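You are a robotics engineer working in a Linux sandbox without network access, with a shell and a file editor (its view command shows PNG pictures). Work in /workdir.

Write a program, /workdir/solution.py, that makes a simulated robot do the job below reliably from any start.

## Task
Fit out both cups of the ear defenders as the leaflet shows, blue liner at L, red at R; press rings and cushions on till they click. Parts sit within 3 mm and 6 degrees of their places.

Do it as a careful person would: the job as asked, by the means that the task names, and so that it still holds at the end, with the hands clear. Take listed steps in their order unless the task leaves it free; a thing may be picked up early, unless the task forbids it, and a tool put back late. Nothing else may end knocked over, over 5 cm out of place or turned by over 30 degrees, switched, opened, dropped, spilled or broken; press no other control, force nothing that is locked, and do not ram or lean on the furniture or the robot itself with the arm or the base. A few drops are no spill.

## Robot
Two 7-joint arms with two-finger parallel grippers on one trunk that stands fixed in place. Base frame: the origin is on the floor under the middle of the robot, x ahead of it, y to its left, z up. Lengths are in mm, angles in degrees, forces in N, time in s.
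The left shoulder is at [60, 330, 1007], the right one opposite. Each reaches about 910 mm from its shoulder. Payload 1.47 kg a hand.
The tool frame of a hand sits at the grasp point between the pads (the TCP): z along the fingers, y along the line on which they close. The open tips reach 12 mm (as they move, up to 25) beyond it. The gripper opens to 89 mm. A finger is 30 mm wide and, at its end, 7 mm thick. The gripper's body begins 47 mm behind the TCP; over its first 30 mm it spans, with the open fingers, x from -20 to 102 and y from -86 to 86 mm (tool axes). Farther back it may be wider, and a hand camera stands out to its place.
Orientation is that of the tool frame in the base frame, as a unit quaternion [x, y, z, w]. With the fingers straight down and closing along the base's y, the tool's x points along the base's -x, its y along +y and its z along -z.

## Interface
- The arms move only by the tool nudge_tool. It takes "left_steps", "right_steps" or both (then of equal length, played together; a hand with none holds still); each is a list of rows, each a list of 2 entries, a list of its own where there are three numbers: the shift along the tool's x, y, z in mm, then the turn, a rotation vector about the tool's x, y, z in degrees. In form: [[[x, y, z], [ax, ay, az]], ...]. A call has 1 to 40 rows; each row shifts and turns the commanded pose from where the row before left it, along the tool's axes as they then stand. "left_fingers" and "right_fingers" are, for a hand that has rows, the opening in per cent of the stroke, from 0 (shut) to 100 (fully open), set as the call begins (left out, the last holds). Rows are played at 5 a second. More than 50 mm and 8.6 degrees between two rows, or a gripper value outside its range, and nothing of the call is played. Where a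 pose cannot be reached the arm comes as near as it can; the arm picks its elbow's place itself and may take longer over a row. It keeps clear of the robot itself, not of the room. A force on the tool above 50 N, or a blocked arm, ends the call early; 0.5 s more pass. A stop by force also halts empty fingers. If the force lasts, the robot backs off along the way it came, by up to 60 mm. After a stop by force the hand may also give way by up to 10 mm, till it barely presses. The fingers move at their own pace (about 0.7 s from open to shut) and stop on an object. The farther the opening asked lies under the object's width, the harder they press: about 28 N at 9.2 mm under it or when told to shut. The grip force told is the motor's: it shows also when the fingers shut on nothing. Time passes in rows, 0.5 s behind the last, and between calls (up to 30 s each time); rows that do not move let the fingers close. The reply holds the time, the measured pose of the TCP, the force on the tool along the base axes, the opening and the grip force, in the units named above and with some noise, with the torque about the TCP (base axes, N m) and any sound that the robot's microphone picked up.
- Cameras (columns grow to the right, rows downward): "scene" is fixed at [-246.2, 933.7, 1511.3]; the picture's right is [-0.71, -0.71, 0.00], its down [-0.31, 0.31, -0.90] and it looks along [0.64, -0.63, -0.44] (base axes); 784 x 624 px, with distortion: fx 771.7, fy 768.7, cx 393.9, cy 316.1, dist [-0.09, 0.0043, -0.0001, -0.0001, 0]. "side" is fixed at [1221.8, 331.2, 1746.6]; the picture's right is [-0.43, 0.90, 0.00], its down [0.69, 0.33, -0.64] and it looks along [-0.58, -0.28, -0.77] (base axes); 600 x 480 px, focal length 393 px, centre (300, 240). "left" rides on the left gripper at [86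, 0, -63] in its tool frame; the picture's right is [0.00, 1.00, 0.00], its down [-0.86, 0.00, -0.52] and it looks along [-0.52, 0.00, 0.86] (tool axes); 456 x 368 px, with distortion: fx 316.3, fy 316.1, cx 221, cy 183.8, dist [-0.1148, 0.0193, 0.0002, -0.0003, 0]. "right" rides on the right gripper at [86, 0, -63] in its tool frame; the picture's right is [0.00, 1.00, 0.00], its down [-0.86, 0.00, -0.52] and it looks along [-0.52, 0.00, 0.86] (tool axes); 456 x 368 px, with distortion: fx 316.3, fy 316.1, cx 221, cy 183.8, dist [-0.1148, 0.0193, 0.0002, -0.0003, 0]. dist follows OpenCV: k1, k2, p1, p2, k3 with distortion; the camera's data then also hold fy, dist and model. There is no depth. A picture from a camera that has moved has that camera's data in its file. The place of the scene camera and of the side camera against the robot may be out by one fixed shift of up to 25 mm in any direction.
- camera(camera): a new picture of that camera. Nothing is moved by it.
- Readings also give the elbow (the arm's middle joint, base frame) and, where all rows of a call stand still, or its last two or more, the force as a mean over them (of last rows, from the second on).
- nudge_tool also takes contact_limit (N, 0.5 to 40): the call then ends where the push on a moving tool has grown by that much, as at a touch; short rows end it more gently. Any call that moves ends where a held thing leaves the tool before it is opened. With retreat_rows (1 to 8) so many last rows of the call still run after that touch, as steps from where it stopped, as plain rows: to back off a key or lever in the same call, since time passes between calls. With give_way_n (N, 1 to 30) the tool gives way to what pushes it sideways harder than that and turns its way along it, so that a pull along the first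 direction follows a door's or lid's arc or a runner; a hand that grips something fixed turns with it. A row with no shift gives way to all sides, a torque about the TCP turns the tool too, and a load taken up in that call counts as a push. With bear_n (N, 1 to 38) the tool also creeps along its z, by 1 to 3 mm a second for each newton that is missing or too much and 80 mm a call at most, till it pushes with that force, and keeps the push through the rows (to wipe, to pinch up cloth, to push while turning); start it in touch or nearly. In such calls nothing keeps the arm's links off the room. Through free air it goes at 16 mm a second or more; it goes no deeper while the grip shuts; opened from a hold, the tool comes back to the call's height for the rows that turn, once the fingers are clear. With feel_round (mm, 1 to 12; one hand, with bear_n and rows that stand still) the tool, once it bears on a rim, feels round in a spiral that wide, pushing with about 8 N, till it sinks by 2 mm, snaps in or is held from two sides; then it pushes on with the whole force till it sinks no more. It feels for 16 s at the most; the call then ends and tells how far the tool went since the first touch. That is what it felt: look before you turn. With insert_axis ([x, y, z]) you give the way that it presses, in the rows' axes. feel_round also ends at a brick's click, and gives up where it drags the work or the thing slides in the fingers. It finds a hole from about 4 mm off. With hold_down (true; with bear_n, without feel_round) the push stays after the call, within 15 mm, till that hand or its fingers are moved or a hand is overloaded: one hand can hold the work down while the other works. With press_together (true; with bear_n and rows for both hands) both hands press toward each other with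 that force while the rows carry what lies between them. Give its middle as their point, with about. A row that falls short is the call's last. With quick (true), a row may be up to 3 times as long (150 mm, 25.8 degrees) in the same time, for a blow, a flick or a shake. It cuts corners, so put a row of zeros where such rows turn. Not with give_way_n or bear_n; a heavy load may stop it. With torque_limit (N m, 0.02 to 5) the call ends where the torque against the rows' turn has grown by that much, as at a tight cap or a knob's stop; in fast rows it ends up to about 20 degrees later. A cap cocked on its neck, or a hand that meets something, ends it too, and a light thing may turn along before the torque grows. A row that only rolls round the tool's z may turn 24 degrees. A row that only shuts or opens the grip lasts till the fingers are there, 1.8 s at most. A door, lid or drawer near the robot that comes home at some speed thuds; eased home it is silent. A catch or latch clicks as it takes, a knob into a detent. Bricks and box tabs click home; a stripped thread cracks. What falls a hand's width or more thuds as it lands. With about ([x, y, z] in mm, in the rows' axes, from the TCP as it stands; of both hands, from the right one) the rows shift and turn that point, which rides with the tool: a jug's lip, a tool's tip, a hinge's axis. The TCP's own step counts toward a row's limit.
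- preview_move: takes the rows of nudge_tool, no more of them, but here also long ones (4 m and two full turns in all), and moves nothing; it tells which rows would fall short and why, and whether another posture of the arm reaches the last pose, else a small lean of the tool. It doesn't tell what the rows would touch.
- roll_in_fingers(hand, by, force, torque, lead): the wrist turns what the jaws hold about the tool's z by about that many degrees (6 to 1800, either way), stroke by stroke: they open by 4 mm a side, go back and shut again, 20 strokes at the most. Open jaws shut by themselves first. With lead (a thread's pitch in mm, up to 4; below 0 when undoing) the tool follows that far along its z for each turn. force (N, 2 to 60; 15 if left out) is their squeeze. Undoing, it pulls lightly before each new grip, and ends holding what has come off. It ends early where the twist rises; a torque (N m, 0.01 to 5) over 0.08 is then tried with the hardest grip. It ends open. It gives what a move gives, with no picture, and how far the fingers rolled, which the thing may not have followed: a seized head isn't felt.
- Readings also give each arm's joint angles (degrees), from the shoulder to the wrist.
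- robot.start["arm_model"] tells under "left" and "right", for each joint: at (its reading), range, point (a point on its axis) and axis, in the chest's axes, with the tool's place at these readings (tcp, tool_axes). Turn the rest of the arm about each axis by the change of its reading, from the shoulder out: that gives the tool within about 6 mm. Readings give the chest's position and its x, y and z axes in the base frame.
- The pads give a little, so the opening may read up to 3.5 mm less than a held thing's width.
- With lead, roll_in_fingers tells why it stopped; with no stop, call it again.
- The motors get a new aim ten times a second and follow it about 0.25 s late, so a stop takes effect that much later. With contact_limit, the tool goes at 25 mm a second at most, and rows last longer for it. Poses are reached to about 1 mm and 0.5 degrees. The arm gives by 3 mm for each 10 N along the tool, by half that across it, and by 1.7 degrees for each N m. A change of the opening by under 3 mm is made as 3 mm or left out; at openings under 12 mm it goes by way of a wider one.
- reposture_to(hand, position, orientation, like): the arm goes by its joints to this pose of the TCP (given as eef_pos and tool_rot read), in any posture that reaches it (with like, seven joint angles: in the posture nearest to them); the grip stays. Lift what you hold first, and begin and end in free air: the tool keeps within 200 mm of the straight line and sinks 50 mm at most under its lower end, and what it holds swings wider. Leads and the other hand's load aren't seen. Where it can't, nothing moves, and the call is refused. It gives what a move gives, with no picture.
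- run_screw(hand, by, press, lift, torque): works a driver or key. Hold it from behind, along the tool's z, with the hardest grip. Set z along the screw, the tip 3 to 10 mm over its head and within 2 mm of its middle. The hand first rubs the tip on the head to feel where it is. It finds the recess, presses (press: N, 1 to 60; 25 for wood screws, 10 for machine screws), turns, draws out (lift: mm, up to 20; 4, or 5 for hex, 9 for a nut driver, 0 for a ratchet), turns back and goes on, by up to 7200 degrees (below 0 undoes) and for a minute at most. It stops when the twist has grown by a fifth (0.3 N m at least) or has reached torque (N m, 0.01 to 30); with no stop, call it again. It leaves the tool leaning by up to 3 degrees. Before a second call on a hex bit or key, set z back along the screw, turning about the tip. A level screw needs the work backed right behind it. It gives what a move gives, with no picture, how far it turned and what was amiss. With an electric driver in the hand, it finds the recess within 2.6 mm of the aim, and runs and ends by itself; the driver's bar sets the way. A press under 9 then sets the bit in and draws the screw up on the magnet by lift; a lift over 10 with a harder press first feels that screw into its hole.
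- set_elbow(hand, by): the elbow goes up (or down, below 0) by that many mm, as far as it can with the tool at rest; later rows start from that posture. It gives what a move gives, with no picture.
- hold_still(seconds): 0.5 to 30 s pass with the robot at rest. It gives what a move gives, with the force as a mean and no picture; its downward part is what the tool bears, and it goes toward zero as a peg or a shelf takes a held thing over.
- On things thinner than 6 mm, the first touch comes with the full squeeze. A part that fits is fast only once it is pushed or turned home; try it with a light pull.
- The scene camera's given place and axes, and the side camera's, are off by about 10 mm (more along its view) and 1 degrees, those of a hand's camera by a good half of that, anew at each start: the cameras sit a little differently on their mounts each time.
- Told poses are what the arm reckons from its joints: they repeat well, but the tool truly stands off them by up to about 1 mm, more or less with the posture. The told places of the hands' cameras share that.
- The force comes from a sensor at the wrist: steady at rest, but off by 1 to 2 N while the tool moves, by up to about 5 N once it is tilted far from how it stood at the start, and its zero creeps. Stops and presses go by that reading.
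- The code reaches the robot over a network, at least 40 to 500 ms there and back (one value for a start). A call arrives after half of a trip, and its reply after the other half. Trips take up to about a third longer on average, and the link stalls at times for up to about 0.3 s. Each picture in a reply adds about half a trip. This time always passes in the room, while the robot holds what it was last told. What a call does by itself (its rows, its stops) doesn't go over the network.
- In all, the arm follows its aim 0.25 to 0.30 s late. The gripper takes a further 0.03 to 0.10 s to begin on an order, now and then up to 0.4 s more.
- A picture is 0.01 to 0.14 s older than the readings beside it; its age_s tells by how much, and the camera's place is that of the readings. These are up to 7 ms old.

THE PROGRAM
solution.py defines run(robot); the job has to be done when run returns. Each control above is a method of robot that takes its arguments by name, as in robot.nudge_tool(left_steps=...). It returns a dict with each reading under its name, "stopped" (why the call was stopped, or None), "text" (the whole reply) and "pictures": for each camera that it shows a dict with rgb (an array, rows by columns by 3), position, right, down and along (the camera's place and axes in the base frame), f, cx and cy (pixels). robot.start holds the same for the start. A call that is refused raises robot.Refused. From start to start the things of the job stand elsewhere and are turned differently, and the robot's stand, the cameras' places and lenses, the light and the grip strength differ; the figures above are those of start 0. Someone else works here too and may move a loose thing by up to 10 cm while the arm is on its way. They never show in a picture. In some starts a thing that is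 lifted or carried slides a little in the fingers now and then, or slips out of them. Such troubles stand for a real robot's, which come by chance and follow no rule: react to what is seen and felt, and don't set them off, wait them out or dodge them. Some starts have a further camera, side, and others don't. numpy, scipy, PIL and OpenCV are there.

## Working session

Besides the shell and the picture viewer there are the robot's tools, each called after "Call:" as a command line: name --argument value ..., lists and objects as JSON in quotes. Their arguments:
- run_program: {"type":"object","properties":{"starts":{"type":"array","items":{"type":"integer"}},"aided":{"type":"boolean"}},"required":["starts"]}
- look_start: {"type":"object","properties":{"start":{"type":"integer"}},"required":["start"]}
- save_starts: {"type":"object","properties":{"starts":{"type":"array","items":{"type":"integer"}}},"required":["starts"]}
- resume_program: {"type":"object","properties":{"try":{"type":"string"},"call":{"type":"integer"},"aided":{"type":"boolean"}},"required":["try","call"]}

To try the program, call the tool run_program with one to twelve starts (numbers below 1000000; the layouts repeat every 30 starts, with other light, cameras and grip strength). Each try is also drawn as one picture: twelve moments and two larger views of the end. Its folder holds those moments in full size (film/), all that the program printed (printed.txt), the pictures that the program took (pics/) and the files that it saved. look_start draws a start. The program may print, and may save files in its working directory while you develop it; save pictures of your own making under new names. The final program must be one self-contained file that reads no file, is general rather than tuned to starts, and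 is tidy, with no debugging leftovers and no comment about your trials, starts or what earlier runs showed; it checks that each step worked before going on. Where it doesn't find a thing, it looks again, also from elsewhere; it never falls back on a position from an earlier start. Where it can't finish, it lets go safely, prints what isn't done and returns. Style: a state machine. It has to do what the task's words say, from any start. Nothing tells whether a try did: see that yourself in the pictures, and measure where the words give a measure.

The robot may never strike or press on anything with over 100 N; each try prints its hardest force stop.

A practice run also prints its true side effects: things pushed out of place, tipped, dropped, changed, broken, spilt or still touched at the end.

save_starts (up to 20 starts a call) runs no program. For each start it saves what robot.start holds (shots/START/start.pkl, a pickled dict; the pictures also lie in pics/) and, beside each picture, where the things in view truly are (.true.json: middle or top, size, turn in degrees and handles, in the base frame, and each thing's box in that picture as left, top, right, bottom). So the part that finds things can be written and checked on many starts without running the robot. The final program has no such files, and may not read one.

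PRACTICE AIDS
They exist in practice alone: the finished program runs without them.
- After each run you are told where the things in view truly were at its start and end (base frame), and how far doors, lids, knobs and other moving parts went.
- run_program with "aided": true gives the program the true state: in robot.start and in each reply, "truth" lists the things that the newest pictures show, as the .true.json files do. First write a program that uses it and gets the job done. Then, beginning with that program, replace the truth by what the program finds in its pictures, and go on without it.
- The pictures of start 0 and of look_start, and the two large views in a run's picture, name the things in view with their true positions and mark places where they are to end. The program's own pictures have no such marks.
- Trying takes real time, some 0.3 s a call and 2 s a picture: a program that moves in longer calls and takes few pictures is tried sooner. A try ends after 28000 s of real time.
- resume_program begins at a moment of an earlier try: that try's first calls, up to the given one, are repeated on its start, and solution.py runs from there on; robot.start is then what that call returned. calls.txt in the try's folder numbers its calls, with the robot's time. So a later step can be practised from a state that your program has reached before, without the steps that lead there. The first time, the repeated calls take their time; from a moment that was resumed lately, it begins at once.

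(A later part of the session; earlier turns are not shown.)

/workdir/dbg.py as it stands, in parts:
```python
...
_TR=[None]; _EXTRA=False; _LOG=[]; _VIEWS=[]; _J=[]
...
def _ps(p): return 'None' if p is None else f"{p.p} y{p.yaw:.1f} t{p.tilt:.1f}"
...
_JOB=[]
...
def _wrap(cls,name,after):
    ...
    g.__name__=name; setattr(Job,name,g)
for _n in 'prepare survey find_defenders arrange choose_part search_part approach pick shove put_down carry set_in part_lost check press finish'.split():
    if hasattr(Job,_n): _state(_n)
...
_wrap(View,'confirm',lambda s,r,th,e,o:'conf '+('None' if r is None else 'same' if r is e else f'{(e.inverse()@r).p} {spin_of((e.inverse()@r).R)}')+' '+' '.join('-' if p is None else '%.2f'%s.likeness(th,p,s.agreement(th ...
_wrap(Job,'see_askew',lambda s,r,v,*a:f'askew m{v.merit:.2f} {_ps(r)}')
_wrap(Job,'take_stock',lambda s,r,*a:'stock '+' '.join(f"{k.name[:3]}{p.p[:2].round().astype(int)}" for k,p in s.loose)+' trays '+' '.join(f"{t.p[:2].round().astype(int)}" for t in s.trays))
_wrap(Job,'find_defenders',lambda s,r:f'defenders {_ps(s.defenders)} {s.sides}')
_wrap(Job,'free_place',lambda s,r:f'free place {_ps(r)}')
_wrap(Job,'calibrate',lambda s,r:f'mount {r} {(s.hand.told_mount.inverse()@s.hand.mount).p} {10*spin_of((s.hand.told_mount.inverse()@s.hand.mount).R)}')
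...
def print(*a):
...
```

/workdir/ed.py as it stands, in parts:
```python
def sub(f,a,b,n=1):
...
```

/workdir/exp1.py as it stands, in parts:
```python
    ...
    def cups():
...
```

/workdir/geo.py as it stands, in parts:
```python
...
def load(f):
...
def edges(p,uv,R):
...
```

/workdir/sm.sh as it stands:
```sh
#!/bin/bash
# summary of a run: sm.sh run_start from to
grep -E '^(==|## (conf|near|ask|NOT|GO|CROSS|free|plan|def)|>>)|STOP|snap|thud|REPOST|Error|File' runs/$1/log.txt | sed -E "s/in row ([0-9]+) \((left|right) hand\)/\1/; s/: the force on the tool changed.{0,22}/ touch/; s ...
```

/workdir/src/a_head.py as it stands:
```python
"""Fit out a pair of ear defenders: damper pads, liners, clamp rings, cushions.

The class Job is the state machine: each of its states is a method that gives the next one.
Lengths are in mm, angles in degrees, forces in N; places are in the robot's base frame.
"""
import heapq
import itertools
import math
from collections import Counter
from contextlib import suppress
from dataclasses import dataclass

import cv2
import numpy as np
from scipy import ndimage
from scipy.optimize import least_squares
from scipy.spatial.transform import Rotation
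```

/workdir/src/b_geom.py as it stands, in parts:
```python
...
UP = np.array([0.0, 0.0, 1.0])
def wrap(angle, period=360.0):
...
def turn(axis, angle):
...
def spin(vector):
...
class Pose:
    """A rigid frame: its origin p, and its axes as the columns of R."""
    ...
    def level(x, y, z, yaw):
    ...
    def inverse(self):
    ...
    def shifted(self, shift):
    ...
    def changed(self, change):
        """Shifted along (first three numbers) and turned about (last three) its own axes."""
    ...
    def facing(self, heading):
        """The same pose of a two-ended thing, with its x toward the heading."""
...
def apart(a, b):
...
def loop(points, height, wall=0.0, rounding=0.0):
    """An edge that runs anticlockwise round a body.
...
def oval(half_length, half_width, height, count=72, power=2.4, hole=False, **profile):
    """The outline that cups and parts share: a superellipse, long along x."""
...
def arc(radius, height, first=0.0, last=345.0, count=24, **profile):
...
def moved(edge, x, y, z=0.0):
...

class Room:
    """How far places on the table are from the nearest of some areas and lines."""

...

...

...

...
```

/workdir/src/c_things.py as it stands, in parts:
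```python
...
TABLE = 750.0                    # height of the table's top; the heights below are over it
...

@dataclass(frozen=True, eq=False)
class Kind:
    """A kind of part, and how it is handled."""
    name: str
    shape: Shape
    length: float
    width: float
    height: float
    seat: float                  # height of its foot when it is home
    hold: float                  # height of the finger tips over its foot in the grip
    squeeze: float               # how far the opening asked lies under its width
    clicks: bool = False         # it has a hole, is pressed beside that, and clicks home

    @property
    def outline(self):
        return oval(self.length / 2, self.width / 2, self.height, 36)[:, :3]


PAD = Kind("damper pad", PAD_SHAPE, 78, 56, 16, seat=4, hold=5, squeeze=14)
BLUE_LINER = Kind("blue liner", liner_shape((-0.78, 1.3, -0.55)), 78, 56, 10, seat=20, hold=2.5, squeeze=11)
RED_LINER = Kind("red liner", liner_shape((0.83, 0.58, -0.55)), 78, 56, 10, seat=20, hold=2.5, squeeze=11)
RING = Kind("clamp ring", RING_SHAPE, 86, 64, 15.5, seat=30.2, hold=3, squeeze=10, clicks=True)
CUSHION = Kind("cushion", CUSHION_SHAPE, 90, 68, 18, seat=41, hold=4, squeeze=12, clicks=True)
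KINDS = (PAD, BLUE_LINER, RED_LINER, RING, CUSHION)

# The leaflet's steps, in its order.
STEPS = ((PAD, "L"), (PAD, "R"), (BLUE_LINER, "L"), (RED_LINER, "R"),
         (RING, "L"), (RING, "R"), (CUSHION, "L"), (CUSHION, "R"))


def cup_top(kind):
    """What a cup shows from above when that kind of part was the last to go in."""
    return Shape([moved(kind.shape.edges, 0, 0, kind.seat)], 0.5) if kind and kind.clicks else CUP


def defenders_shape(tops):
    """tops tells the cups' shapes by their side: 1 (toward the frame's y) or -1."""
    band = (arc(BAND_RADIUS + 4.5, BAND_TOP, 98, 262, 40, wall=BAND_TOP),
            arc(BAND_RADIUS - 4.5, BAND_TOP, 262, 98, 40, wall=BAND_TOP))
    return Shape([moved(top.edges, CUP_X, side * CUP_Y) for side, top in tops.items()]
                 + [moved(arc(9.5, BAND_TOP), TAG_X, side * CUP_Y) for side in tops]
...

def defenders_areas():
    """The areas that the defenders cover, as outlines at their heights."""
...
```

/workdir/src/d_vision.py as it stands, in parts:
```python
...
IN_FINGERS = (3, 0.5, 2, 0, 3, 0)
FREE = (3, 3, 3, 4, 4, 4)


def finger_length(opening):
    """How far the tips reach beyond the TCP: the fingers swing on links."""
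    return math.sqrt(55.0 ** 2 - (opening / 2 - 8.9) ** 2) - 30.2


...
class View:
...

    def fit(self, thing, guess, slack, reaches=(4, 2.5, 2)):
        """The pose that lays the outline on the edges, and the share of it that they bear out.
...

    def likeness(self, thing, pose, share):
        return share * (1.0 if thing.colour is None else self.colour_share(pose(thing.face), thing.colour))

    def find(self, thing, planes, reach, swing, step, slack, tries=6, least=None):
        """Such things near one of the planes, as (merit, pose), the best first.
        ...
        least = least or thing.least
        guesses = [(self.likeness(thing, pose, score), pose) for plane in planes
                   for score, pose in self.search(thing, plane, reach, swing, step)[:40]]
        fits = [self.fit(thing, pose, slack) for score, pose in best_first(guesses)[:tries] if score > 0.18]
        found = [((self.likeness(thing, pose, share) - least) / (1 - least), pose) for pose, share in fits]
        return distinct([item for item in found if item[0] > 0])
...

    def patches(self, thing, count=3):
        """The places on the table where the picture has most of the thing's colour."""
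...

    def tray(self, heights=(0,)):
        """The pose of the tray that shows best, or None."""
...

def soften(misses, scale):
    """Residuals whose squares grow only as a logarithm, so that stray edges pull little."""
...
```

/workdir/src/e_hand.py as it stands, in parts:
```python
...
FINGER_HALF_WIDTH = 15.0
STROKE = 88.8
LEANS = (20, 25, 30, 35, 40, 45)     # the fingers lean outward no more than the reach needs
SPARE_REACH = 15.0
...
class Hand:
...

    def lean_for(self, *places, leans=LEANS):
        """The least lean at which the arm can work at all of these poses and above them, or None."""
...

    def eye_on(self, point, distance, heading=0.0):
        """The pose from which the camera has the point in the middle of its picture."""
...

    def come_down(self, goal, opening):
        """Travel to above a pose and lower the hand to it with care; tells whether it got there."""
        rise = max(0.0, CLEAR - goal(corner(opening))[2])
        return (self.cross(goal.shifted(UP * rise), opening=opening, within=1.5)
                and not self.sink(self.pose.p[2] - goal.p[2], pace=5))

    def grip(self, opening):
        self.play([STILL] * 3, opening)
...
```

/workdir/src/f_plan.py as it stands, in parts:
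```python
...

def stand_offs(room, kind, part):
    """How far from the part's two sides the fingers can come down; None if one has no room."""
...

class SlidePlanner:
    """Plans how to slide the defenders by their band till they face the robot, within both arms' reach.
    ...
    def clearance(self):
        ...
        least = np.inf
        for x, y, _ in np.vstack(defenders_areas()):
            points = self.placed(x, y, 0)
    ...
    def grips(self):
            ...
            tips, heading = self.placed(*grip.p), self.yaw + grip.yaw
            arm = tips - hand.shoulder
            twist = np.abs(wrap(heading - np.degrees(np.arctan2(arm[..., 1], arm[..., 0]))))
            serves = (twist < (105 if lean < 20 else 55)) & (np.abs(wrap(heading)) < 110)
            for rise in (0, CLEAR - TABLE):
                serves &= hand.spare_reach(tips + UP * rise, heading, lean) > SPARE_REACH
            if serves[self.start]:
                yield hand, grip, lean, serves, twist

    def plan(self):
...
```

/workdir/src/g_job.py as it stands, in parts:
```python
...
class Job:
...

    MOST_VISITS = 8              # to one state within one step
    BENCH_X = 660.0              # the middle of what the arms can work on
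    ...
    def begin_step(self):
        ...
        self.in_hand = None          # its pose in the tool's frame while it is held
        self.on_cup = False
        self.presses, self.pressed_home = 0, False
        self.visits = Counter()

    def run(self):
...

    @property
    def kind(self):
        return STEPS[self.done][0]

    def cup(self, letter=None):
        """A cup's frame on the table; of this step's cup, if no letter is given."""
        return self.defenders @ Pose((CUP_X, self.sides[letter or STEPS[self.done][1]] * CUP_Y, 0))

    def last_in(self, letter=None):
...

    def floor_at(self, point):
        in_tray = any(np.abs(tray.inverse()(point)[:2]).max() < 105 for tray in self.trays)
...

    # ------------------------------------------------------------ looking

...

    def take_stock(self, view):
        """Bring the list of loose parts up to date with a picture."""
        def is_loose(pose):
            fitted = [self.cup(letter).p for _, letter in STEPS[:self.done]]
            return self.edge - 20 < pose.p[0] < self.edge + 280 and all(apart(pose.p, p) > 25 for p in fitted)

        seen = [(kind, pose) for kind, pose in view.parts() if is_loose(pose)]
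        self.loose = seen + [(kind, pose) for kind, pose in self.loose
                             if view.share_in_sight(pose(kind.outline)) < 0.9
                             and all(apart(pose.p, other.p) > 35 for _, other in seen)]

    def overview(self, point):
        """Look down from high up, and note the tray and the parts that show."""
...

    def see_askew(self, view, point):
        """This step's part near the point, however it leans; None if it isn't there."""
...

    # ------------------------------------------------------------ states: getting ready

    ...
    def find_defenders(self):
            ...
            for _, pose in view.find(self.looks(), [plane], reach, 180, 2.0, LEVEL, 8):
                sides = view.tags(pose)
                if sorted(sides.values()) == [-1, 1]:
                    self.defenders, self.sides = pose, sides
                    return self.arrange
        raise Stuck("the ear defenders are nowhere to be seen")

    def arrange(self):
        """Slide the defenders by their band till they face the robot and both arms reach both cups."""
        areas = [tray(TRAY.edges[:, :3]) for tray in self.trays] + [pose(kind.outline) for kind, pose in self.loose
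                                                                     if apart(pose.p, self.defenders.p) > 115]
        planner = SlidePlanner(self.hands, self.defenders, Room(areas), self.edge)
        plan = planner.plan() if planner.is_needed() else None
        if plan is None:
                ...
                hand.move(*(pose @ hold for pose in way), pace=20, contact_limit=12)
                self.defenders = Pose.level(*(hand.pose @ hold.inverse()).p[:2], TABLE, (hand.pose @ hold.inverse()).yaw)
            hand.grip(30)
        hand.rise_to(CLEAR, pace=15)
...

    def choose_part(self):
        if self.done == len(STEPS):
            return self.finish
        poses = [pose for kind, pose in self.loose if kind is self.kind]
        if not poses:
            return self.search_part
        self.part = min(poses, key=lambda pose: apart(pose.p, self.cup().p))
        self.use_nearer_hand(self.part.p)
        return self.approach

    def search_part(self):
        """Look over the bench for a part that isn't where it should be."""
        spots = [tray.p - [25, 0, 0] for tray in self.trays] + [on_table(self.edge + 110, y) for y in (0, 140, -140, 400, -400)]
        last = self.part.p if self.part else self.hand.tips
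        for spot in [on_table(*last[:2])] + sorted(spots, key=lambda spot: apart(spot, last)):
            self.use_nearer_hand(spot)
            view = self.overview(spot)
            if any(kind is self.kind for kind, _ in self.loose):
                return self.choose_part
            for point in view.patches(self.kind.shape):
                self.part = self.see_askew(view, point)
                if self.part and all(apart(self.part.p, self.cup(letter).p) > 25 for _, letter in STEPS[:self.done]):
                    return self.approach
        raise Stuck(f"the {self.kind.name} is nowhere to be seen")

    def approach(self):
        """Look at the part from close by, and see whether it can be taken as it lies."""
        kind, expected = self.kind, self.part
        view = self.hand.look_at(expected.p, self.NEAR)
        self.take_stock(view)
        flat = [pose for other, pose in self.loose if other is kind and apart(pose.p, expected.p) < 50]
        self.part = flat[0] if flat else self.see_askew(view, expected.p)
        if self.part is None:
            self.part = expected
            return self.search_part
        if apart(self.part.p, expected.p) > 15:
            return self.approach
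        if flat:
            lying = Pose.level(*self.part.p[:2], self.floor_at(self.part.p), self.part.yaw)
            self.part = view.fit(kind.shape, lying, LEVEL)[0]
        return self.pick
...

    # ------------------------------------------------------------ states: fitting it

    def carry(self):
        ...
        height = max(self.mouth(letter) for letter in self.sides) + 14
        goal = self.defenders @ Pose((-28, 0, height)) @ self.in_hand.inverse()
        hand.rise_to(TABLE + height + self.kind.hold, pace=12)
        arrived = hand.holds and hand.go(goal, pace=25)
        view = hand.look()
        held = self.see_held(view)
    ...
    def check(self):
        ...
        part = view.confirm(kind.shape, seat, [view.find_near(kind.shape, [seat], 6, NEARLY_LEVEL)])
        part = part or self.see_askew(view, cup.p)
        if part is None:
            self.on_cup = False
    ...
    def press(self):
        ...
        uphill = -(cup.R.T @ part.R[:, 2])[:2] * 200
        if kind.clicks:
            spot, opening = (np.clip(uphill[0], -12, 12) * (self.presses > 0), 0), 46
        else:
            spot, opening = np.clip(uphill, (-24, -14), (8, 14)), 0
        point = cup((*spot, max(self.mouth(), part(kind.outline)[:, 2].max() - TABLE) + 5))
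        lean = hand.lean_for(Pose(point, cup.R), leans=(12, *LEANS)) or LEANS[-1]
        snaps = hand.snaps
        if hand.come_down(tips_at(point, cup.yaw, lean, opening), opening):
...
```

View /workdir/view/b.png

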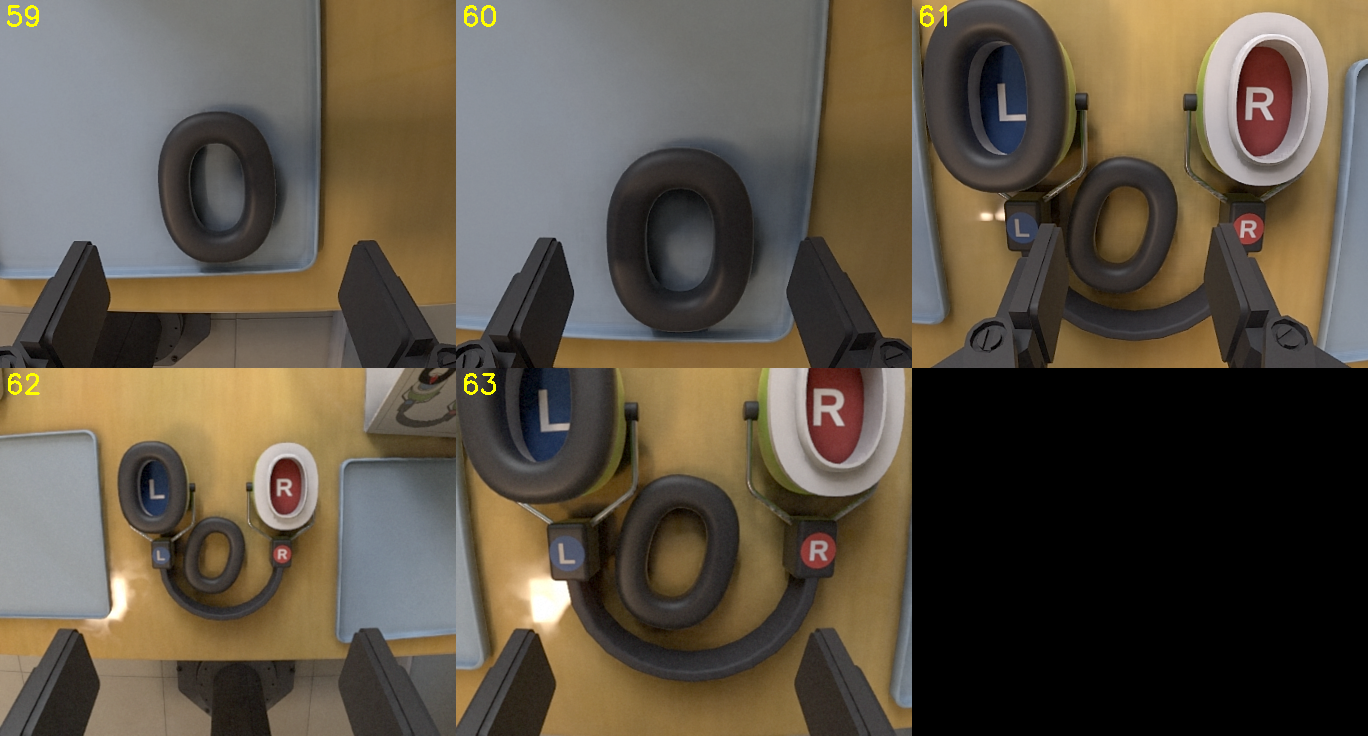

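View /workdir/view/a.png

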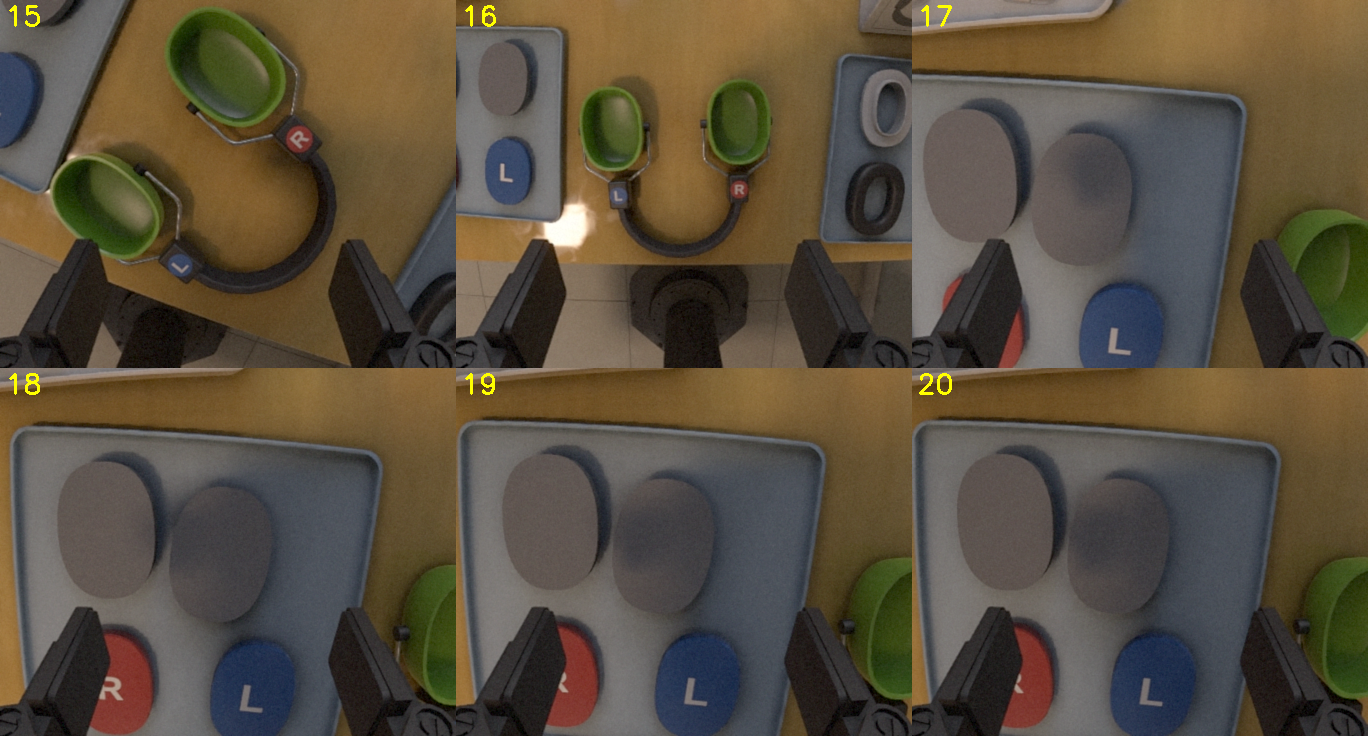

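```bash
cd /workdir; mkdir -p old/v11; cp src/*.py dbg.py old/v11/; cat > /tmp/e1.py <<'EOF'
import sys; sys.path.insert(0,'/workdir')
from ed import *
# ---- geometry
s=open('/workdir/src/b_geom.py').read(); i=s.index('class Room:'); open('/workdir/src/b_geom.py','w').write(s[:i].rstrip()+'\n\n\n')
sub('src/a_head.py','from dataclasses import dataclass\n','from dataclasses import dataclass\nfrom functools import cached_property\n')

# ---- things
sub('src/c_things.py','''    @property
    def outline(self):
        return oval(self.length / 2, self.width / 2, self.height, 36)[:, :3]
''','''    @property
    def outline(self):
        return oval(self.length / 2, self.width / 2, self.height, 36)[:, :3]

    @property
    def foot(self):
        return self.outline * [1, 1, 0]
''')
s=open('/workdir/src/c_things.py').read(); i=s.index('def defenders_areas():')
open('/workdir/src/c_things.py','w').write(s[:i]+'''def defenders_tops(mouths=(CUP_RIM, CUP_RIM)):
    """The areas that the defenders cover, as outlines at their heights; mouths tells those of the cups."""
    band = np.vstack([arc(BAND_RADIUS + 5, BAND_TOP, 90, 270, 16), arc(BAND_RADIUS - 5, BAND_TOP, 270, 90, 10)])
    yoke = np.array([(5, 41), (-17, 41), (-38, 38), (-56, 12), (-88, 12)], float)
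    yoke = loop(np.vstack([yoke, yoke[::-1] * [1, -1]]), BAND_TOP)
    tops = [moved(band, BAND_X, 0)]
    for side, mouth in zip((1, -1), mouths):
        tops += [moved(outline, CUP_X, side * CUP_Y) for outline in (yoke, oval(44.5, 33.5, mouth, 20))]
    return [top[:, :3] for top in tops]


def tray_tops():
    """A tray's floor and rim, likewise."""
    outer, inner = (oval(half, half, TRAY_RIM, power=20)[:, :3] for half in (110.5, 105.5))
    return [outer - UP * (TRAY_RIM - TRAY_FLOOR), np.vstack([outer, outer[:1], inner[:1], inner[::-1]])]


class Relief:
    """How high things stand on the bench, from the outlines of their tops."""

    CORNER, CELL, SIZE = np.array([350.0, -700.0]), 0.5, (1500, 2800)

    def __init__(self, tops):
        self.heights = np.full(self.SIZE, TABLE, np.float32)
        for top in sorted(tops, key=lambda top: top[:, 2].max()):
            cv2.fillPoly(self.heights, [np.column_stack(self.cells(top)[::-1])], float(top[:, 2].max()))

    def cells(self, points):
        cells = np.rint((np.asarray(points)[..., :2] - self.CORNER) / self.CELL)
        return tuple(np.moveaxis(np.clip(cells, 0, np.subtract(self.SIZE, 1)).astype(np.int32), -1, 0))

    def height(self, points):
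        return self.heights[self.cells(points)]

    def leeway(self, points):
        """How far the points are over what stands under them."""
        return points[..., 2] - self.height(points)

    @cached_property
    def distances(self):
        floor = self.heights < TABLE + TRAY_FLOOR + 2
        return self.CELL * cv2.distanceTransform(floor.astype(np.uint8), cv2.DIST_L2, 5)

    def room(self, points):
        """How far the points are from the nearest thing that rises from the table or a tray's floor."""
        return self.distances[self.cells(points)]


''')

# ---- vision
f='src/d_vision.py'
sub(f,"return math.sqrt(55.0 ** 2 - (opening / 2 - 8.9) ** 2) - 30.2","return np.sqrt(55.0 ** 2 - (np.clip(opening, 0, STROKE) / 2 - 8.9) ** 2) - 30.2")
sub(f,"FREE = (3, 3, 3, 4, 4, 4)\n","FREE = (3, 3, 3, 4, 4, 4)\n\nSTROKE = 88.8\n")
sub('src/e_hand.py',"STROKE = 88.8\n","")
between(f,"    def fit(self, thing, guess","    def likeness(",'''    def fit(self, thing, guess, slack, reaches=(4, 2.5, 2), also=()):
        """The pose that lays the outline on the edges, and the share of it that they bear out.

        slack tells how far off the guess may be in each of its six freedoms (0: not at all);
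        also holds further views that the pose has to fit.
        """
        slack, change, traces = np.array(slack, float), np.zeros(6), {}

        def misses(x):
            return np.concatenate([view.misses(traced, guess.changed(x * slack)) for view, traced in traces.items()])

        for reach in reaches:
            traces = {view: view.trace(thing, guess.changed(change * slack), reach) for view in (self, *also)}
            if any(len(traced[0]) < 15 for traced in traces.values()):
                return guess, 0.0
            change = least_squares(lambda x: np.r_[soften(misses(x), reach / 4), x], change,
                                   max_nfev=12, method="lm").x
        in_sight = sum(max(traced[3], 0.5 * len(thing.edges)) for traced in traces.values())
        return guess.changed(change * slack), float(np.sum(np.abs(misses(change)) < 1.0) / in_sight)

''')
sub(f,'''    def find(self, thing, planes, reach, swing, step, slack, tries=6, least=None):''','''    def guesses(self, thing, planes, reach, swing, step):
        """Rough poses of such things near one of the planes, as (likeness, pose), the best first."""
        return best_first([(self.likeness(thing, pose, score), pose) for plane in planes
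                           for score, pose in self.search(thing, plane, reach, swing, step)[:40]])

    def find(self, thing, planes, reach, swing, step, slack, tries=6, least=None):''')
sub(f,'''        guesses = [(self.likeness(thing, pose, score), pose) for plane in planes
                   for score, pose in self.search(thing, plane, reach, swing, step)[:40]]
        fits = [self.fit(thing, pose, slack) for score, pose in best_first(guesses)[:tries] if score > 0.18]
''','''        guesses = self.guesses(thing, planes, reach, swing, step)[:tries]
        fits = [self.fit(thing, pose, slack) for score, pose in guesses if score > 0.18]
''')
between(f,"    def patches(self","    def tray(self",'''    def leads(self, thing):
        """Places where the picture shows something like the thing, at any height; the likeliest first."""
        planes, reach = [self.ground(height)[0] for height in (2, 15, 30, 45)], self.ground(0)[1]
        return [pose.p for score, pose in distinct(self.guesses(thing, planes, reach, 90, 2.5)) if score > 0.12]

''')
sub(f,'''def soften(misses, scale):''','''def find_askew(views, thing, point):
    """Such things near the point, however they lean, from two pictures; as (likeness, pose), the best first."""
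    ground = np.array([*point[:2], TABLE])
    planes = [Pose(ground + UP * height) for height in (2, 12, 22, 33, 44, 58)]
    for tilt, direction, under in itertools.product((12, 24, 36, 48), range(0, 360, 45), (2, 24)):
        axis = turn("z", direction) @ [tilt, 0, 0]
        planes.append(Pose(ground + UP * (under + 35 * math.sin(math.radians(tilt))), spin(axis)))
    found = []
    for view, other in itertools.permutations(views):
        for _, guess in view.guesses(thing, planes, (35, 35), 90, 1.6)[:12]:
            pose, share = view.fit(thing, view.fit(thing, guess, FREE)[0], FREE, (9, 5, 2.5, 2), [other])
            found.append((max(each.likeness(thing, pose, share) for each in views), pose))
    return [(likeness, pose) for likeness, pose in best_first(found) if likeness > 0.45]


def soften(misses, scale):''')

# ---- hand
f='src/e_hand.py'
between(f,"    def lean_for(self","    def eye_on(",'''    def wrist_twist(self, tips, heading):
        """How far the heading lies from the way that the arm reaches out to these points."""
        arm = tips - self.shoulder
        return np.abs(wrap(heading - np.degrees(np.arctan2(arm[..., 1], arm[..., 0]))))

    def can_work(self, tips, heading, lean):
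        """Whether the arm can work with its finger tips at these points and above them."""
        able = (self.wrist_twist(tips, heading) < (105 if lean < 20 else 55)) & (np.abs(wrap(heading)) < 110)
        for rise in (0, 70):
            able &= self.spare_reach(tips + UP * rise, heading, lean) > SPARE_REACH
        return able

    def lean_for(self, *places, leans=LEANS):
        """The first lean at which the arm can work at all of these poses, or None."""
        return next((lean for lean in leans if all(self.can_work(place.p, place.yaw, lean) for place in places)), None)

''')
between(f,"    def come_down(self","    def grip(self",'''    def come_down(self, goal, opening):
        """Travel to above a pose and lower the hand to it with care; tells whether it got there."""
        rise = max(0.0, CLEAR - goal(corner(opening))[2])
        return (self.cross(goal.shifted(UP * rise), opening=opening, within=1.5)
                and not self.sink(self.pose.p[2] - goal.p[2], pace=5))

''')

# ---- planning
f='src/f_plan.py'
between(f,"def stand_offs(room","class SlidePlanner:",'''@dataclass
class Grip:
    """A way to take a part."""
    hand: Hand
    style: tuple                 # twist, along, rise and wall, as the planner counts them
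    tool: Pose                   # in the part's frame
    way_in: np.ndarray           # the direction from which the hand comes
    opening: float
    shut: float
    plain: bool                  # the part can be set on its cup in this grip
    cost: float


class GripPlanner:
    """Finds the ways to take a part for which the fingers have room."""

    TWISTS = range(-90, 91, 15)                      # of the hand against the part
    ALONGS = (-8, 4, 16, 22, 28, -22, -36, -48)      # of the fingers' lowest corner, from the part's middle
    RISES = (0, 3, -7)                               # of that corner, over its usual height
    PLAIN = (0, -8, 0, 0)
    WALL = 19.0                                      # from a ring's or cushion's side to its hole
    OFFS = np.arange(-4.0, 15.0)                     # of a finger from the part's side

    # Points on the outside of a finger, and under the gripper's body, from the finger's tip.
    FINGER = np.array([(x, y, -up) for x in np.linspace(-FINGER_HALF_WIDTH, FINGER_HALF_WIDTH, 5)
                       for y, up in ((0, 0), (3.5, 0), (7, 0), (8.5, 10), (10, 20), (14, 35), (26, 50))])
    BODY = np.array([(x, y, -68) for x in (-20, 20, 60, 100) for y in np.linspace(-86, 86, 9)])

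    def __init__(self, kind, part, relief):
        self.kind, self.part, self.relief = kind, part, relief
        self.edge = oval(kind.length / 2, kind.width / 2, 0, 180)

    def grips(self, hand, cup):
        """All grips that the hand can reach; the plain one leans as the cup needs it, too."""
        for twist in self.TWISTS:
            frame = Pose.level(0, 0, 0, twist)
            x, y, z = (self.part @ frame).R[:, 1]
            heading, roll = math.degrees(math.atan2(-x, y)), math.degrees(math.asin(z))
            place = Pose.level(*self.part.p, heading)
            lean = twist == 0 and hand.lean_for(place, cup) or hand.lean_for(place, leans=(*LEANS, 12))
            if lean is None or abs(roll) > 30:
                continue
            upright = turn("z", heading) @ turn("x", roll)
            axes = (self.part @ frame).R.T @ upright @ hand_axes(0, lean)
            ahead = math.copysign(1.0, axes[0, 2])
            for along, rise in itertools.product(self.ALONGS, self.RISES):
                lowest = np.array([ahead * along, 0, self.kind.hold + rise])
                tips = frame @ Pose(lowest + ahead * FINGER_HALF_WIDTH * axes[:, 0], axes)
                has_wall = self.kind.clicks and abs(twist) <= 15 and along == self.ALONGS[0]
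                for wall in (0, 1, -1) if has_wall else (0,):
                    grip = self.lay_out(hand, (twist, along, rise, wall), tips, upright[:, 2])
                    if grip:
                        grip.cost += 0.08 * abs(twist) + 0.2 * abs(roll) + 3 * (rise != 0)
                        yield grip

    def between(self, tips, height):
        """Where the fingers meet the part's sides at that height, and how steeply those slope there."""
        local = tips.inverse()(self.edge[:, :3] + UP * height)
        covered = np.flatnonzero((np.abs(local[:, 0]) < FINGER_HALF_WIDTH) & (local[:, 2] < 0))
        if len(covered) < 4:
            return None
        ends = covered[[local[covered, 1].argmin(), local[covered, 1].argmax()]]
        return local[ends, 1], float(1 - np.min((self.edge[ends, 3:5] @ tips.R[:2, 1]) ** 2))

    def gap(self, tips, way_in, face, side, width, closed):
        """How far a finger can stand off from that face of the part, all the way in, and touch nothing."""
        shorter = finger_length(width + 2 * self.OFFS) - finger_length(closed)
        shifts = np.column_stack([0 * shorter, face + side * self.OFFS, shorter])
        points = (self.part @ tips)(self.FINGER * [1, side, 1] + shifts[:, None])
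        blocked = np.any([self.relief.leeway(points + back * way_in) < 1 for back in (0, 12, 25)], axis=(0, 2))
        return min(self.OFFS[blocked].min(initial=self.OFFS[-1] + 0.5) - 0.5, STROKE - width)

    def lay_out(self, hand, style, tips, way_in):
        """The grip with the finger tips there, or None if it wouldn't hold or has no room."""
        kind, wall = self.kind, style[3]
        firm, widest = self.between(tips, 0.62 * kind.height), self.between(tips, kind.height)
        if not firm or not widest or firm[1] > 0.4 or self.relief.leeway((self.part @ tips)(self.BODY)).min() < 4:
            return None
        (held, slope), faces = firm, np.array([min(firm[0][0], widest[0][0]), max(firm[0][1], widest[0][1])])
        if wall:
            held = faces = faces[int(wall > 0)] + self.WALL * (np.array([-1, 1]) - wall) / 2
        width = held[1] - held[0]
        shut = width - kind.squeeze * max(1.0, width / kind.width) ** 1.5
        closed = width if kind is RING else shut
        gaps = np.array([self.gap(tips, way_in, face, side, faces[1] - faces[0], closed)
                         for face, side in zip(faces, (-1, 1))])
        if gaps.min() < 1.5:
            return None
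        faces = faces + np.minimum(gaps / 2, 5 if wall else 7) * [-1, 1]
        plain = style == self.PLAIN and self.part.tilt < 5
        cost = (10 * (not plain) + 20 * (1 + kind.clicks) * slope + np.ptp(widest[0]) - np.ptp(firm[0])
                + 0.25 * np.sum(np.maximum(10 - gaps, 0) ** 2))
        tool = tips @ Pose((0, faces.mean(), -finger_length(closed)))
        return Grip(hand, style, tool, way_in, float(np.ptp(faces)), shut, plain, float(cost))


''')
sub(f,"for x, y, _ in np.vstack(defenders_areas()):","for x, y, _ in np.vstack(defenders_tops()):")
sub(f,'''            arm = tips - hand.shoulder
            twist = np.abs(wrap(heading - np.degrees(np.arctan2(arm[..., 1], arm[..., 0]))))
            serves = (twist < (105 if lean < 20 else 55)) & (np.abs(wrap(heading)) < 110)
            for rise in (0, CLEAR - TABLE):
                serves &= hand.spare_reach(tips + UP * rise, heading, lean) > SPARE_REACH
            if serves[self.start]:
                yield hand, grip, lean, serves, twist
''','''            serves = hand.can_work(tips, heading, lean)
            if serves[self.start]:
                yield hand, grip, lean, serves, hand.wrist_twist(tips, heading)
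''')

# ---- job
f='src/g_job.py'
sub(f,"MOST_VISITS = 8 ","MOST_VISITS = 12")
sub(f,"        self.on_cup = False\n        self.presses, self.pressed_home = 0, False\n        self.visits","        self.on_cup = False\n        self.presses, self.pressed_home = 0, False\n        self.tried = []              # (place, style) of the grips so far\n        self.visits")
between(f,"    def floor_at(self","    # ------------------------------------------------------------ looking",'''    def relief(self):
        """All that stands on the bench, except this step's part."""
        letters = sorted(self.sides, key=self.sides.get, reverse=True)
        return Relief([self.defenders(top) for top in defenders_tops([self.mouth(letter) for letter in letters])]
                      + [tray(top) for tray in self.trays for top in tray_tops()]
                      + [pose(kind.outline) for kind, pose in self.loose
                         if kind is not self.kind or apart(pose.p, self.part.p) > 15])

    def is_fitted(self, point):
        """Whether the point is in a cup that has a part in it."""
        return any(apart(point, self.cup(letter).p) < 25 for _, letter in STEPS[:self.done])

    def is_known(self, point):
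        """Whether a loose or a fitted part has its foot at the point."""
        known = [pose.p for _, pose in self.loose]
        known += [self.cup(letter).p + UP * kind.seat for kind, letter in STEPS[:self.done]]
        return any(apart(point, other) < 12 and abs(point[2] - other[2]) < 6 for other in known)

    def at_hand(self):
        """Where parts of this step's kind lie flat."""
        return [pose for kind, pose in self.loose if kind is self.kind and not self.is_fitted(pose.p)]

    def free_place(self, relief, heading, lean):
        """The roomiest place near by, on or between the trays, that the hand reaches in that attitude."""
        ys = [tray.p[1] for tray in self.trays]
        grid = np.array(list(itertools.product(self.edge + np.arange(55, 190, 3.0),
                                               np.arange(min(ys) - 60, max(ys) + 60, 3.0), [TABLE])))
        merit = np.minimum(relief.room(grid), 56) - 0.02 * np.linalg.norm(grid - self.hand.tips, axis=1)
        best = grid[np.argmax(merit - 100 * ~self.hand.can_work(grid, heading, lean))]
        return np.array([*best[:2], relief.height(best)])

''')
between(f,"    def take_stock(self","    def overview(",'''    def take_stock(self, view):
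        """Bring the list of loose parts up to date with a picture."""
        seen = [(kind, pose) for kind, pose in view.parts()
                if self.edge - 20 < pose.p[0] < self.edge + 280 and not self.is_fitted(pose.p)]
        self.loose = seen + [(kind, pose) for kind, pose in self.loose
                             if view.share_in_sight(pose(kind.outline)) < 0.9
                             and all(apart(pose.p, other.p) > 35 for _, other in seen)]

''')
between(f,"    def see_askew(self","    # ------------------------------------------------------------ states: getting ready",'''    def see_askew(self, point):
        """Look from two sides for this step's part near the point, however it leans; gives its pose or None."""
        views = [self.hand.look_at(np.array([point[0], point[1] + aside, TABLE + 25]), self.NEAR) for aside in (35, -35)]
        return next((pose for _, pose in find_askew(views, self.kind.shape, point) if not self.is_known(pose.p)), None)

''')
sub(f,'''                sides = view.tags(pose)
                if sorted(sides.values()) == [-1, 1]:
                    self.defenders, self.sides = pose, sides
                    return self.arrange
''','''                sides = view.tags(pose)
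                if sorted(sides.values()) == [-1, 1] or sides.items() & self.sides.items():
                    self.defenders, self.sides = pose, self.sides or sides
                    return self.arrange
''')
sub(f,'''        areas = [tray(TRAY.edges[:, :3]) for tray in self.trays] + [pose(kind.outline) for kind, pose in self.loose
                                                                     if apart(pose.p, self.defenders.p) > 115]
        planner = SlidePlanner(self.hands, self.defenders, Room(areas), self.edge)
''','''        others = [tray(TRAY.edges[:, :3]) for tray in self.trays]
        others += [pose(kind.outline) for kind, pose in self.loose if apart(pose.p, self.defenders.p) > 115]
        planner = SlidePlanner(self.hands, self.defenders, Relief(others).room, self.edge)
''')
sub(f,'''                self.defenders = Pose.level(*(hand.pose @ hold.inverse()).p[:2], TABLE, (hand.pose @ hold.inverse()).yaw)
''','''                slid = hand.pose @ hold.inverse()
                self.defenders = Pose.level(*slid.p[:2], TABLE, slid.yaw)
''')
between(f,"    def choose_part(self","    # ------------------------------------------------------------ states: fitting it",'''    def choose_part(self):
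        if self.done == len(STEPS):
            return self.finish
        if not self.at_hand():
            return self.search_part
        self.part = min(self.at_hand(), key=lambda pose: apart(pose.p, self.cup().p))
        self.use_nearer_hand(self.part.p)
        return self.approach

    def search_part(self):
        """Look over the bench for a part that isn't where it should be, first near where it was last."""
        last = self.part.p if self.part else self.hand.tips
        spots = [tray.p - [25, 0, 0] for tray in self.trays]
        spots += [on_table(self.edge + 110, y) for y in (0, 140, -140, 400, -400)]
        wanted, examined = sum(kind is self.kind for kind, _ in STEPS[self.done:]), []
        for spot in [on_table(*last[:2])] + sorted(spots, key=lambda spot: apart(spot, last)):
            self.use_nearer_hand(spot)
            view = self.overview(spot)
            if len(self.at_hand()) >= wanted:
                return self.choose_part
            passed = examined + [pose.p for _, pose in self.loose]
            leads = [point for point in view.leads(self.kind.shape) + [last]
                     if self.edge - 20 < point[0] < self.edge + 280 and not self.is_known(point)
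                     and all(apart(point, other) > 15 for other in passed)]
            for point in sorted(leads[:3], key=lambda point: apart(point, last)):
                examined.append(point)
                self.part = self.see_askew(point)
                if self.part:
                    return self.size_up
        if self.at_hand():
            return self.choose_part
        raise Stuck(f"the {self.kind.name} is nowhere to be seen")

    def approach(self):
        """Look at the part from close by, and measure how it lies."""
        kind, expected = self.kind, self.part
        view = self.hand.look_at(expected.p, self.NEAR)
        self.take_stock(view)
        flat = [pose for pose in self.at_hand() if apart(pose.p, expected.p) < 50]
        if not flat:
            return self.search_part
        self.part = flat[0]
        if apart(self.part.p, expected.p) > 15:
            return self.approach
        under = self.relief().height(self.part(kind.foot * 0.93))
        if np.ptp(under) < 1 and under[0] < TABLE + TRAY_FLOOR + 1:
            self.part = view.fit(kind.shape, Pose.level(*self.part.p[:2], under[0], self.part.yaw), LEVEL)[0]
        else:
            self.forget_part()
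            self.part = self.see_askew(self.part.p) or self.part
        return self.size_up

    def size_up(self):
        """A part that lies on its cup may only need pressing; any other has to be taken."""
        self.on_cup = apart(self.part.p, self.cup().p) < 25
        return self.check if self.on_cup else self.pick

    def pick(self):
        """Take the part: by its two long sides if the fingers have room there, else in some other way."""
        kind, part = self.kind, self.part.facing(0)
        planner, cup = GripPlanner(kind, part, self.relief()), self.cup().shifted(UP * CUP_RIM)
        failures = Counter(style for place, style in self.tried if apart(place, part.p) < 10)
        grip = min((grip for hand in self.hands for grip in planner.grips(hand, cup)), default=None,
                   key=lambda grip: grip.cost + 8 * failures[grip.style] + 4 * (grip.hand is not self.hand))
        if grip is None:
            raise Stuck(f"the fingers find no room round the {kind.name}")
        self.tried.append((part.p, grip.style))
        self.use(grip.hand)
        hand, self.on_cup = self.hand, False
        if not hand.come_down((part @ grip.tool).shifted(grip.way_in * (kind.height + 6)), grip.opening):
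            return self.approach
        part = hand.look().find_near(kind.shape, [part], 5, LEVEL if part.tilt < 0.1 else NEARLY_LEVEL)
        if part is None:
            return self.approach
        hand.go((part @ grip.tool).shifted(grip.way_in * (kind.height + 3)), within=1.2)
        if hand.move(part @ grip.tool, pace=3, contact_limit=3):
            return self.approach
        hand.grip(grip.shut)
        if not hand.holds:
            hand.grip(grip.opening)
            return self.approach
        self.part, self.in_hand = part, hand.pose.inverse() @ part
        self.forget_part()
        if not grip.plain:
            return self.put_down
        self.in_hand.p[1] = 0
        return self.carry

    def put_down(self):
        """Lay the held part in a free place, where it can be taken afresh."""
        hand, kind, relief = self.hand, self.kind, self.relief()
        own = self.in_hand.inverse()
        heading = wrap(math.degrees(math.atan2(own.R[0, 1], -own.R[1, 1])), 180) / 2
        lean = float(np.clip(math.copysign(180 - own.tilt, own.R[2, 0]), 10, 45))
        place = self.free_place(relief, heading, lean)
        held = Pose(R=hand_axes(heading, lean)) @ self.in_hand
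        goal = Pose(place + UP - [*held.p[:2], held(kind.foot)[:, 2].min()], hand_axes(heading, lean))
        now = hand.pose @ self.in_hand
        way = np.linspace(now.p, place, 20)[:, None] + arc(55, 0)[:, :3] * [[[0.5]], [[1]]][1]
        height = relief.height(way).max() + 10
        hand.rise_to(hand.tips[2] + height - now(kind.foot)[:, 2].min(), pace=8)
        if hand.holds:
            hand.go(goal.shifted(UP * max(height - place[2], hand.pose.p[2] - goal.p[2])), pace=20)
        if not hand.holds:
            return self.part_lost
        hand.sink(hand.pose.p[2] - goal.p[2], force=3)
        hand.grip(hand.opening + kind.squeeze + 10)
        self.part, self.in_hand = hand.pose @ self.in_hand, None
        self.loose.append((kind, self.part))
        return self.find_defenders

''')
sub(f,"        way = np.linspace(now.p, place, 20)[:, None] + arc(55, 0)[:, :3] * [[[0.5]], [[1]]][1]\n","        way = np.linspace(now.p, place, 20)[:, None] + np.vstack([arc(radius, 0)[:, :3] for radius in (25, 55)])\n")
sub(f,'''    def free_place(self, relief''','''    def forget_part(self):
        self.loose = [(kind, pose) for kind, pose in self.loose
                      if kind is not self.kind or apart(pose.p, self.part.p) > 15]

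    def free_place(self, relief''')
sub(f,'''        goal = self.defenders @ Pose((-28, 0, height)) @ self.in_hand.inverse()
        hand.rise_to(TABLE + height + self.kind.hold, pace=12)
        arrived = hand.holds and hand.go(goal, pace=25)
''','''        x, y, _ = self.defenders.inverse()(hand.tips)
        round_cup = [(-30, math.copysign(CUP_Y + 75, y))] if x > 0 and abs(y) > CUP_Y + 75 else []
        way = [self.defenders @ Pose((*point, height)) @ self.in_hand.inverse() for point in round_cup + [(-28, 0)]]
        hand.rise_to(TABLE + height + self.kind.hold, pace=12)
        arrived = hand.holds and hand.go(*way, pace=25)
''')
sub(f,"        part = part or self.see_askew(view, cup.p)\n","        part = part or self.see_askew(cup.p)\n")
sub(f,'''            if kind.clicks:
                hand.bear(min(38, 31 + 4 * self.presses))
            elif hand.tips[2] < TABLE + kind.seat + kind.height + 1.5:
                self.pressed_home = True
            else:
                hand.bear(5 + 2 * self.presses)
''','''            proud = hand.tips[2] - TABLE - kind.seat - kind.height
            if kind.clicks:
                hand.bear(min(38, 31 + 4 * self.presses))
            elif proud > 1.5:
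                hand.bear(5 + 2 * self.presses)
            else:
                self.pressed_home = proud > -5
''')
sub('dbg.py',"approach pick shove put_down","approach size_up pick put_down")
sub('dbg.py',"_wrap(Job,'see_askew',lambda s,r,v,*a:f'askew m{v.merit:.2f} {_ps(r)}')","""_fa=find_askew
def find_askew(*a):
    r=_fa(*a); _LOG.append('## askew at '+str(a[2].round())+' '+' | '.join(f'{l:.2f} {_ps(p)}' for l,p in distinct(r)[:2])+_truth(a[2])); return r
def _truth(p):
    t=[x for x in _TR[0] or [] if 'defenders' not in str(x.get('name')) and apart(x.get('middle',x.get('top',[0,0])),p)<50]
    return ' TRUE '+' '.join(str(x.get('middle',x.get('top'))) for x in t) if t else ''
_wrap(Job,'see_askew',lambda s,r,*a:'askew none' if r is None else None)
_grips=GripPlanner.grips
_min=min
def min(*a,**k):
    r=_min(*a,**k)
    if isinstance(r,Grip): _LOG.append(f'## grip {r.hand.side} {r.style} cost {r.cost:.1f} open {r.opening:.0f} shut {r.shut:.0f} of {_ps(_JOB[0].part)}')
    return r""")
sub('dbg.py',"f'free place {_ps(r)}'","f'free place {r}'")
sub('sm.sh',"plan|def)","plan|def|grip|DROP)")
EOF
python3 /tmp/e1.py && ./mk.sh; python3 - <<'EOF'
import json,glob
print(json.load(open(sorted(glob.glob('/workdir/shots/0/pics/*.true.json'))[0]))[:2] if glob.glob('/workdir/shots/0/pics/*.true.json') else glob.glob('/workdir/shots/0/*'))
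EOF
```

```text
Traceback (most recent call last):
  File "<stdin>", line 2, in <module>
KeyError: slice(None, 2, None)
```

```bash
cd /workdir; python3 - <<'EOF'
import json,glob
print(str(json.load(open(sorted(glob.glob('/workdir/shots/0/pics/*.true.json'))[0])))[:900])
EOF
cat > t16.py <<'EOF'
from vw import *
import sys
class RB: start=pickle.load(open('shots/0/start.pkl','rb'))
def mkjob(run,i):
    V=views(run); v=V[i]; j=v.d['job']; job=Job(RB); P=lambda t: None if t is None else Pose(*t)
    job.hand=job.hands[v.d['side']=='right']
    job.done,job.on_cup,job.sides=j['done'],j['on_cup'],j['sides']
    job.defenders,job.part,job.in_hand=P(j['defenders']),P(j['part']),P(j['in_hand'])
    job.trays=[P(t) for t in j['trays']]; job.loose=[(KINDS[k],P(p)) for k,p in j.get('loose',[])]
    return job,v,V
if __name__=='__main__':
  for run,i in (('011_start38',18),('011_start41',63),('011_start41',59),('011_start37',20)):
    job,v,V=mkjob(run,i); job.take_stock(v)
    job.part=min(job.at_hand(),key=lambda p:apart(p.p,job.part.p)); p=job.part; r=job.relief(); job.part=Pose.level(*p.p[:2],r.height(p.p),p.yaw).facing(0)
    t=time.time(); pl=GripPlanner(job.kind,job.part,r); G=sorted([g for h in job.hands for g in pl.grips(h,job.cup().shifted(UP*36))],key=lambda g:g.cost)
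    print(run,job.kind.name,job.part.p,job.part.yaw,len(G),'%.1fs'%(time.time()-t))
    for g in G[:7]: print('  ',g.hand.side,g.style,'%.1f open %.0f shut %.0f'%(g.cost,g.opening,g.shut),g.tool.p,'%.0f'%(180-g.tool.tilt))
EOF
python3 t16.py
```

```text
{'time_s': 0.0, 'things': [{'name': 'ear defenders', 'centre': [758.0, -75.0, 768.0], 'size': [210.0, 193.0, 36.0], 'yaw': -82.0, 'tilt': 0, 'foot_top_z': [750.0, 786.0]}, {'name': 'damper pad', 'centre': [773.0, 234.0, 762.0], 'size': [56.0, 78.0, 16.0], 'yaw': -97.0, 'tilt': 0, 'foot_top_z': [754.0, 770.0], 'box': [33, 279, 54, 303]}, {'name': 'cup liner', 'centre': [652.0, 163.0, 759.0], 'size': [56.0, 78.0, 10.0], 'yaw': -104.0, 'tilt': 0, 'foot_top_z': [754.0, 764.0], 'box': [-25, 226, 9, 264]}, {'name': 'damper pad', 'centre': [754.0, 142.0, 762.0], 'size': [56.0, 78.0, 16.0], 'yaw': -104.0, 'tilt': 0, 'foot_top_z': [754.0, 770.0], 'box': [-14, 270, 19, 303]}, {'name': 'cup liner', 'centre': [671.0, 255.0, 759.0], 'size': [56.0, 78.0, 10.0], 'yaw': -98.0, 'tilt': 0, 'foot_top_z': [754.0, 764.0], 'box': [26, 235, 61, 273]}, {'name': 'clamp ring', 'centre': [751.0, -317.0, 762.0], 's
011_start38 damper pad [725.  263.5 754. ] -9.655969751691208 93 0.1s
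   left (-15, 16, 0, 0) 14.0 open 67 shut 40 [21.6 -4.4 32.3] 20
   left (-60, -8, 0, 0) 14.8 open 89 shut 54 [ 1.1 -1.9 29.4] 12
   left (60, -8, 0, 0) 14.8 open 89 shut 54 [ 1.1  1.9 29.4] 12
   left (45, -8, 0, 0) 15.0 open 86 shut 51 [-1.1 -1.1 31. ] 20
   left (-30, 4, 0, 0) 15.4 open 76 shut 46 [ 9.  -4.8 31.7] 20
   left (0, 22, 0, 0) 15.4 open 63 shut 36 [27.9 -1.6 32.7] 20
   left (-45, -8, 0, 0) 15.6 open 83 shut 51 [-2.   0.1 31. ] 20
011_start41 cushion [597.3  58.9 750. ] -13.655123307235979 12 0.2s
   left (0, -8, 0, 1) 10.0 open 29 shut 7 [ -2.3 -24.5  32.2] 20
   right (0, -8, 0, 1) 10.0 open 29 shut 7 [ -2.3 -24.5  32.2] 20
   left (-15, -8, 0, 1) 11.3 open 29 shut 7 [ -9.1 -25.   32.2] 20
   left (15, -8, 0, 1) 11.3 open 29 shut 7 [  4.6 -26.2  32.2] 20
   right (-15, -8, 0, 1) 11.3 open 29 shut 7 [ -5.3 -26.   31.1] 12
   right (15, -8, 0, 1) 11.3 open 29 shut 7 [  4.6 -26.2  32.2] 20
   left (0, -8, 3, 1) 13.0 open 29 shut 7 [ -2.3 -24.5  35.2] 20
011_start41 cushion [ 548.6 -246.4  754. ] 4.810724590391915 175 0.2s
   left (0, -8, 0, 0) 0.0 open 82 shut 56 [-3.4  0.  29.7] 25
   right (0, -8, 0, 0) 0.0 open 82 shut 56 [-1.2  0.  29.2] 20
   left (0, -8, 0, 1) 10.0 open 29 shut 7 [ -4.8 -24.5  32.6] 25
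   left (0, -8, 0, -1) 10.0 open 29 shut 7 [-4.8 24.5 32.6] 25
   left (0, 4, 0, 0) 10.0 open 82 shut 56 [ 8.6  0.  29.7] 25
   right (0, -8, 0, 1) 10.0 open 29 shut 7 [ -2.3 -24.5  32.2] 20
   right (0, -8, 0, -1) 10.0 open 29 shut 7 [-2.3 24.5 32.2] 20
011_start37 damper pad [696.1 103.1 786. ] 8.963232903599057 193 0.1s
   left (0, -8, 0, 0) 0.0 open 70 shut 42 [-1.9  0.  32.2] 20
   right (0, -8, 0, 0) 0.0 open 70 shut 42 [-1.9  0.  32.2] 20
   left (0, 4, 0, 0) 10.1 open 70 shut 42 [10.1 -0.  32.2] 20
   right (0, 4, 0, 0) 10.1 open 70 shut 42 [10.1 -0.  32.2] 20
   left (0, -22, 0, 0) 10.8 open 70 shut 41 [-16.   -0.   32.2] 20
   right (0, -22, 0, 0) 10.8 open 70 shut 41 [-16.   -0.   32.2] 20
   left (0, 16, 0, 0) 11.2 open 68 shut 40 [22.  -0.  32.4] 20
```

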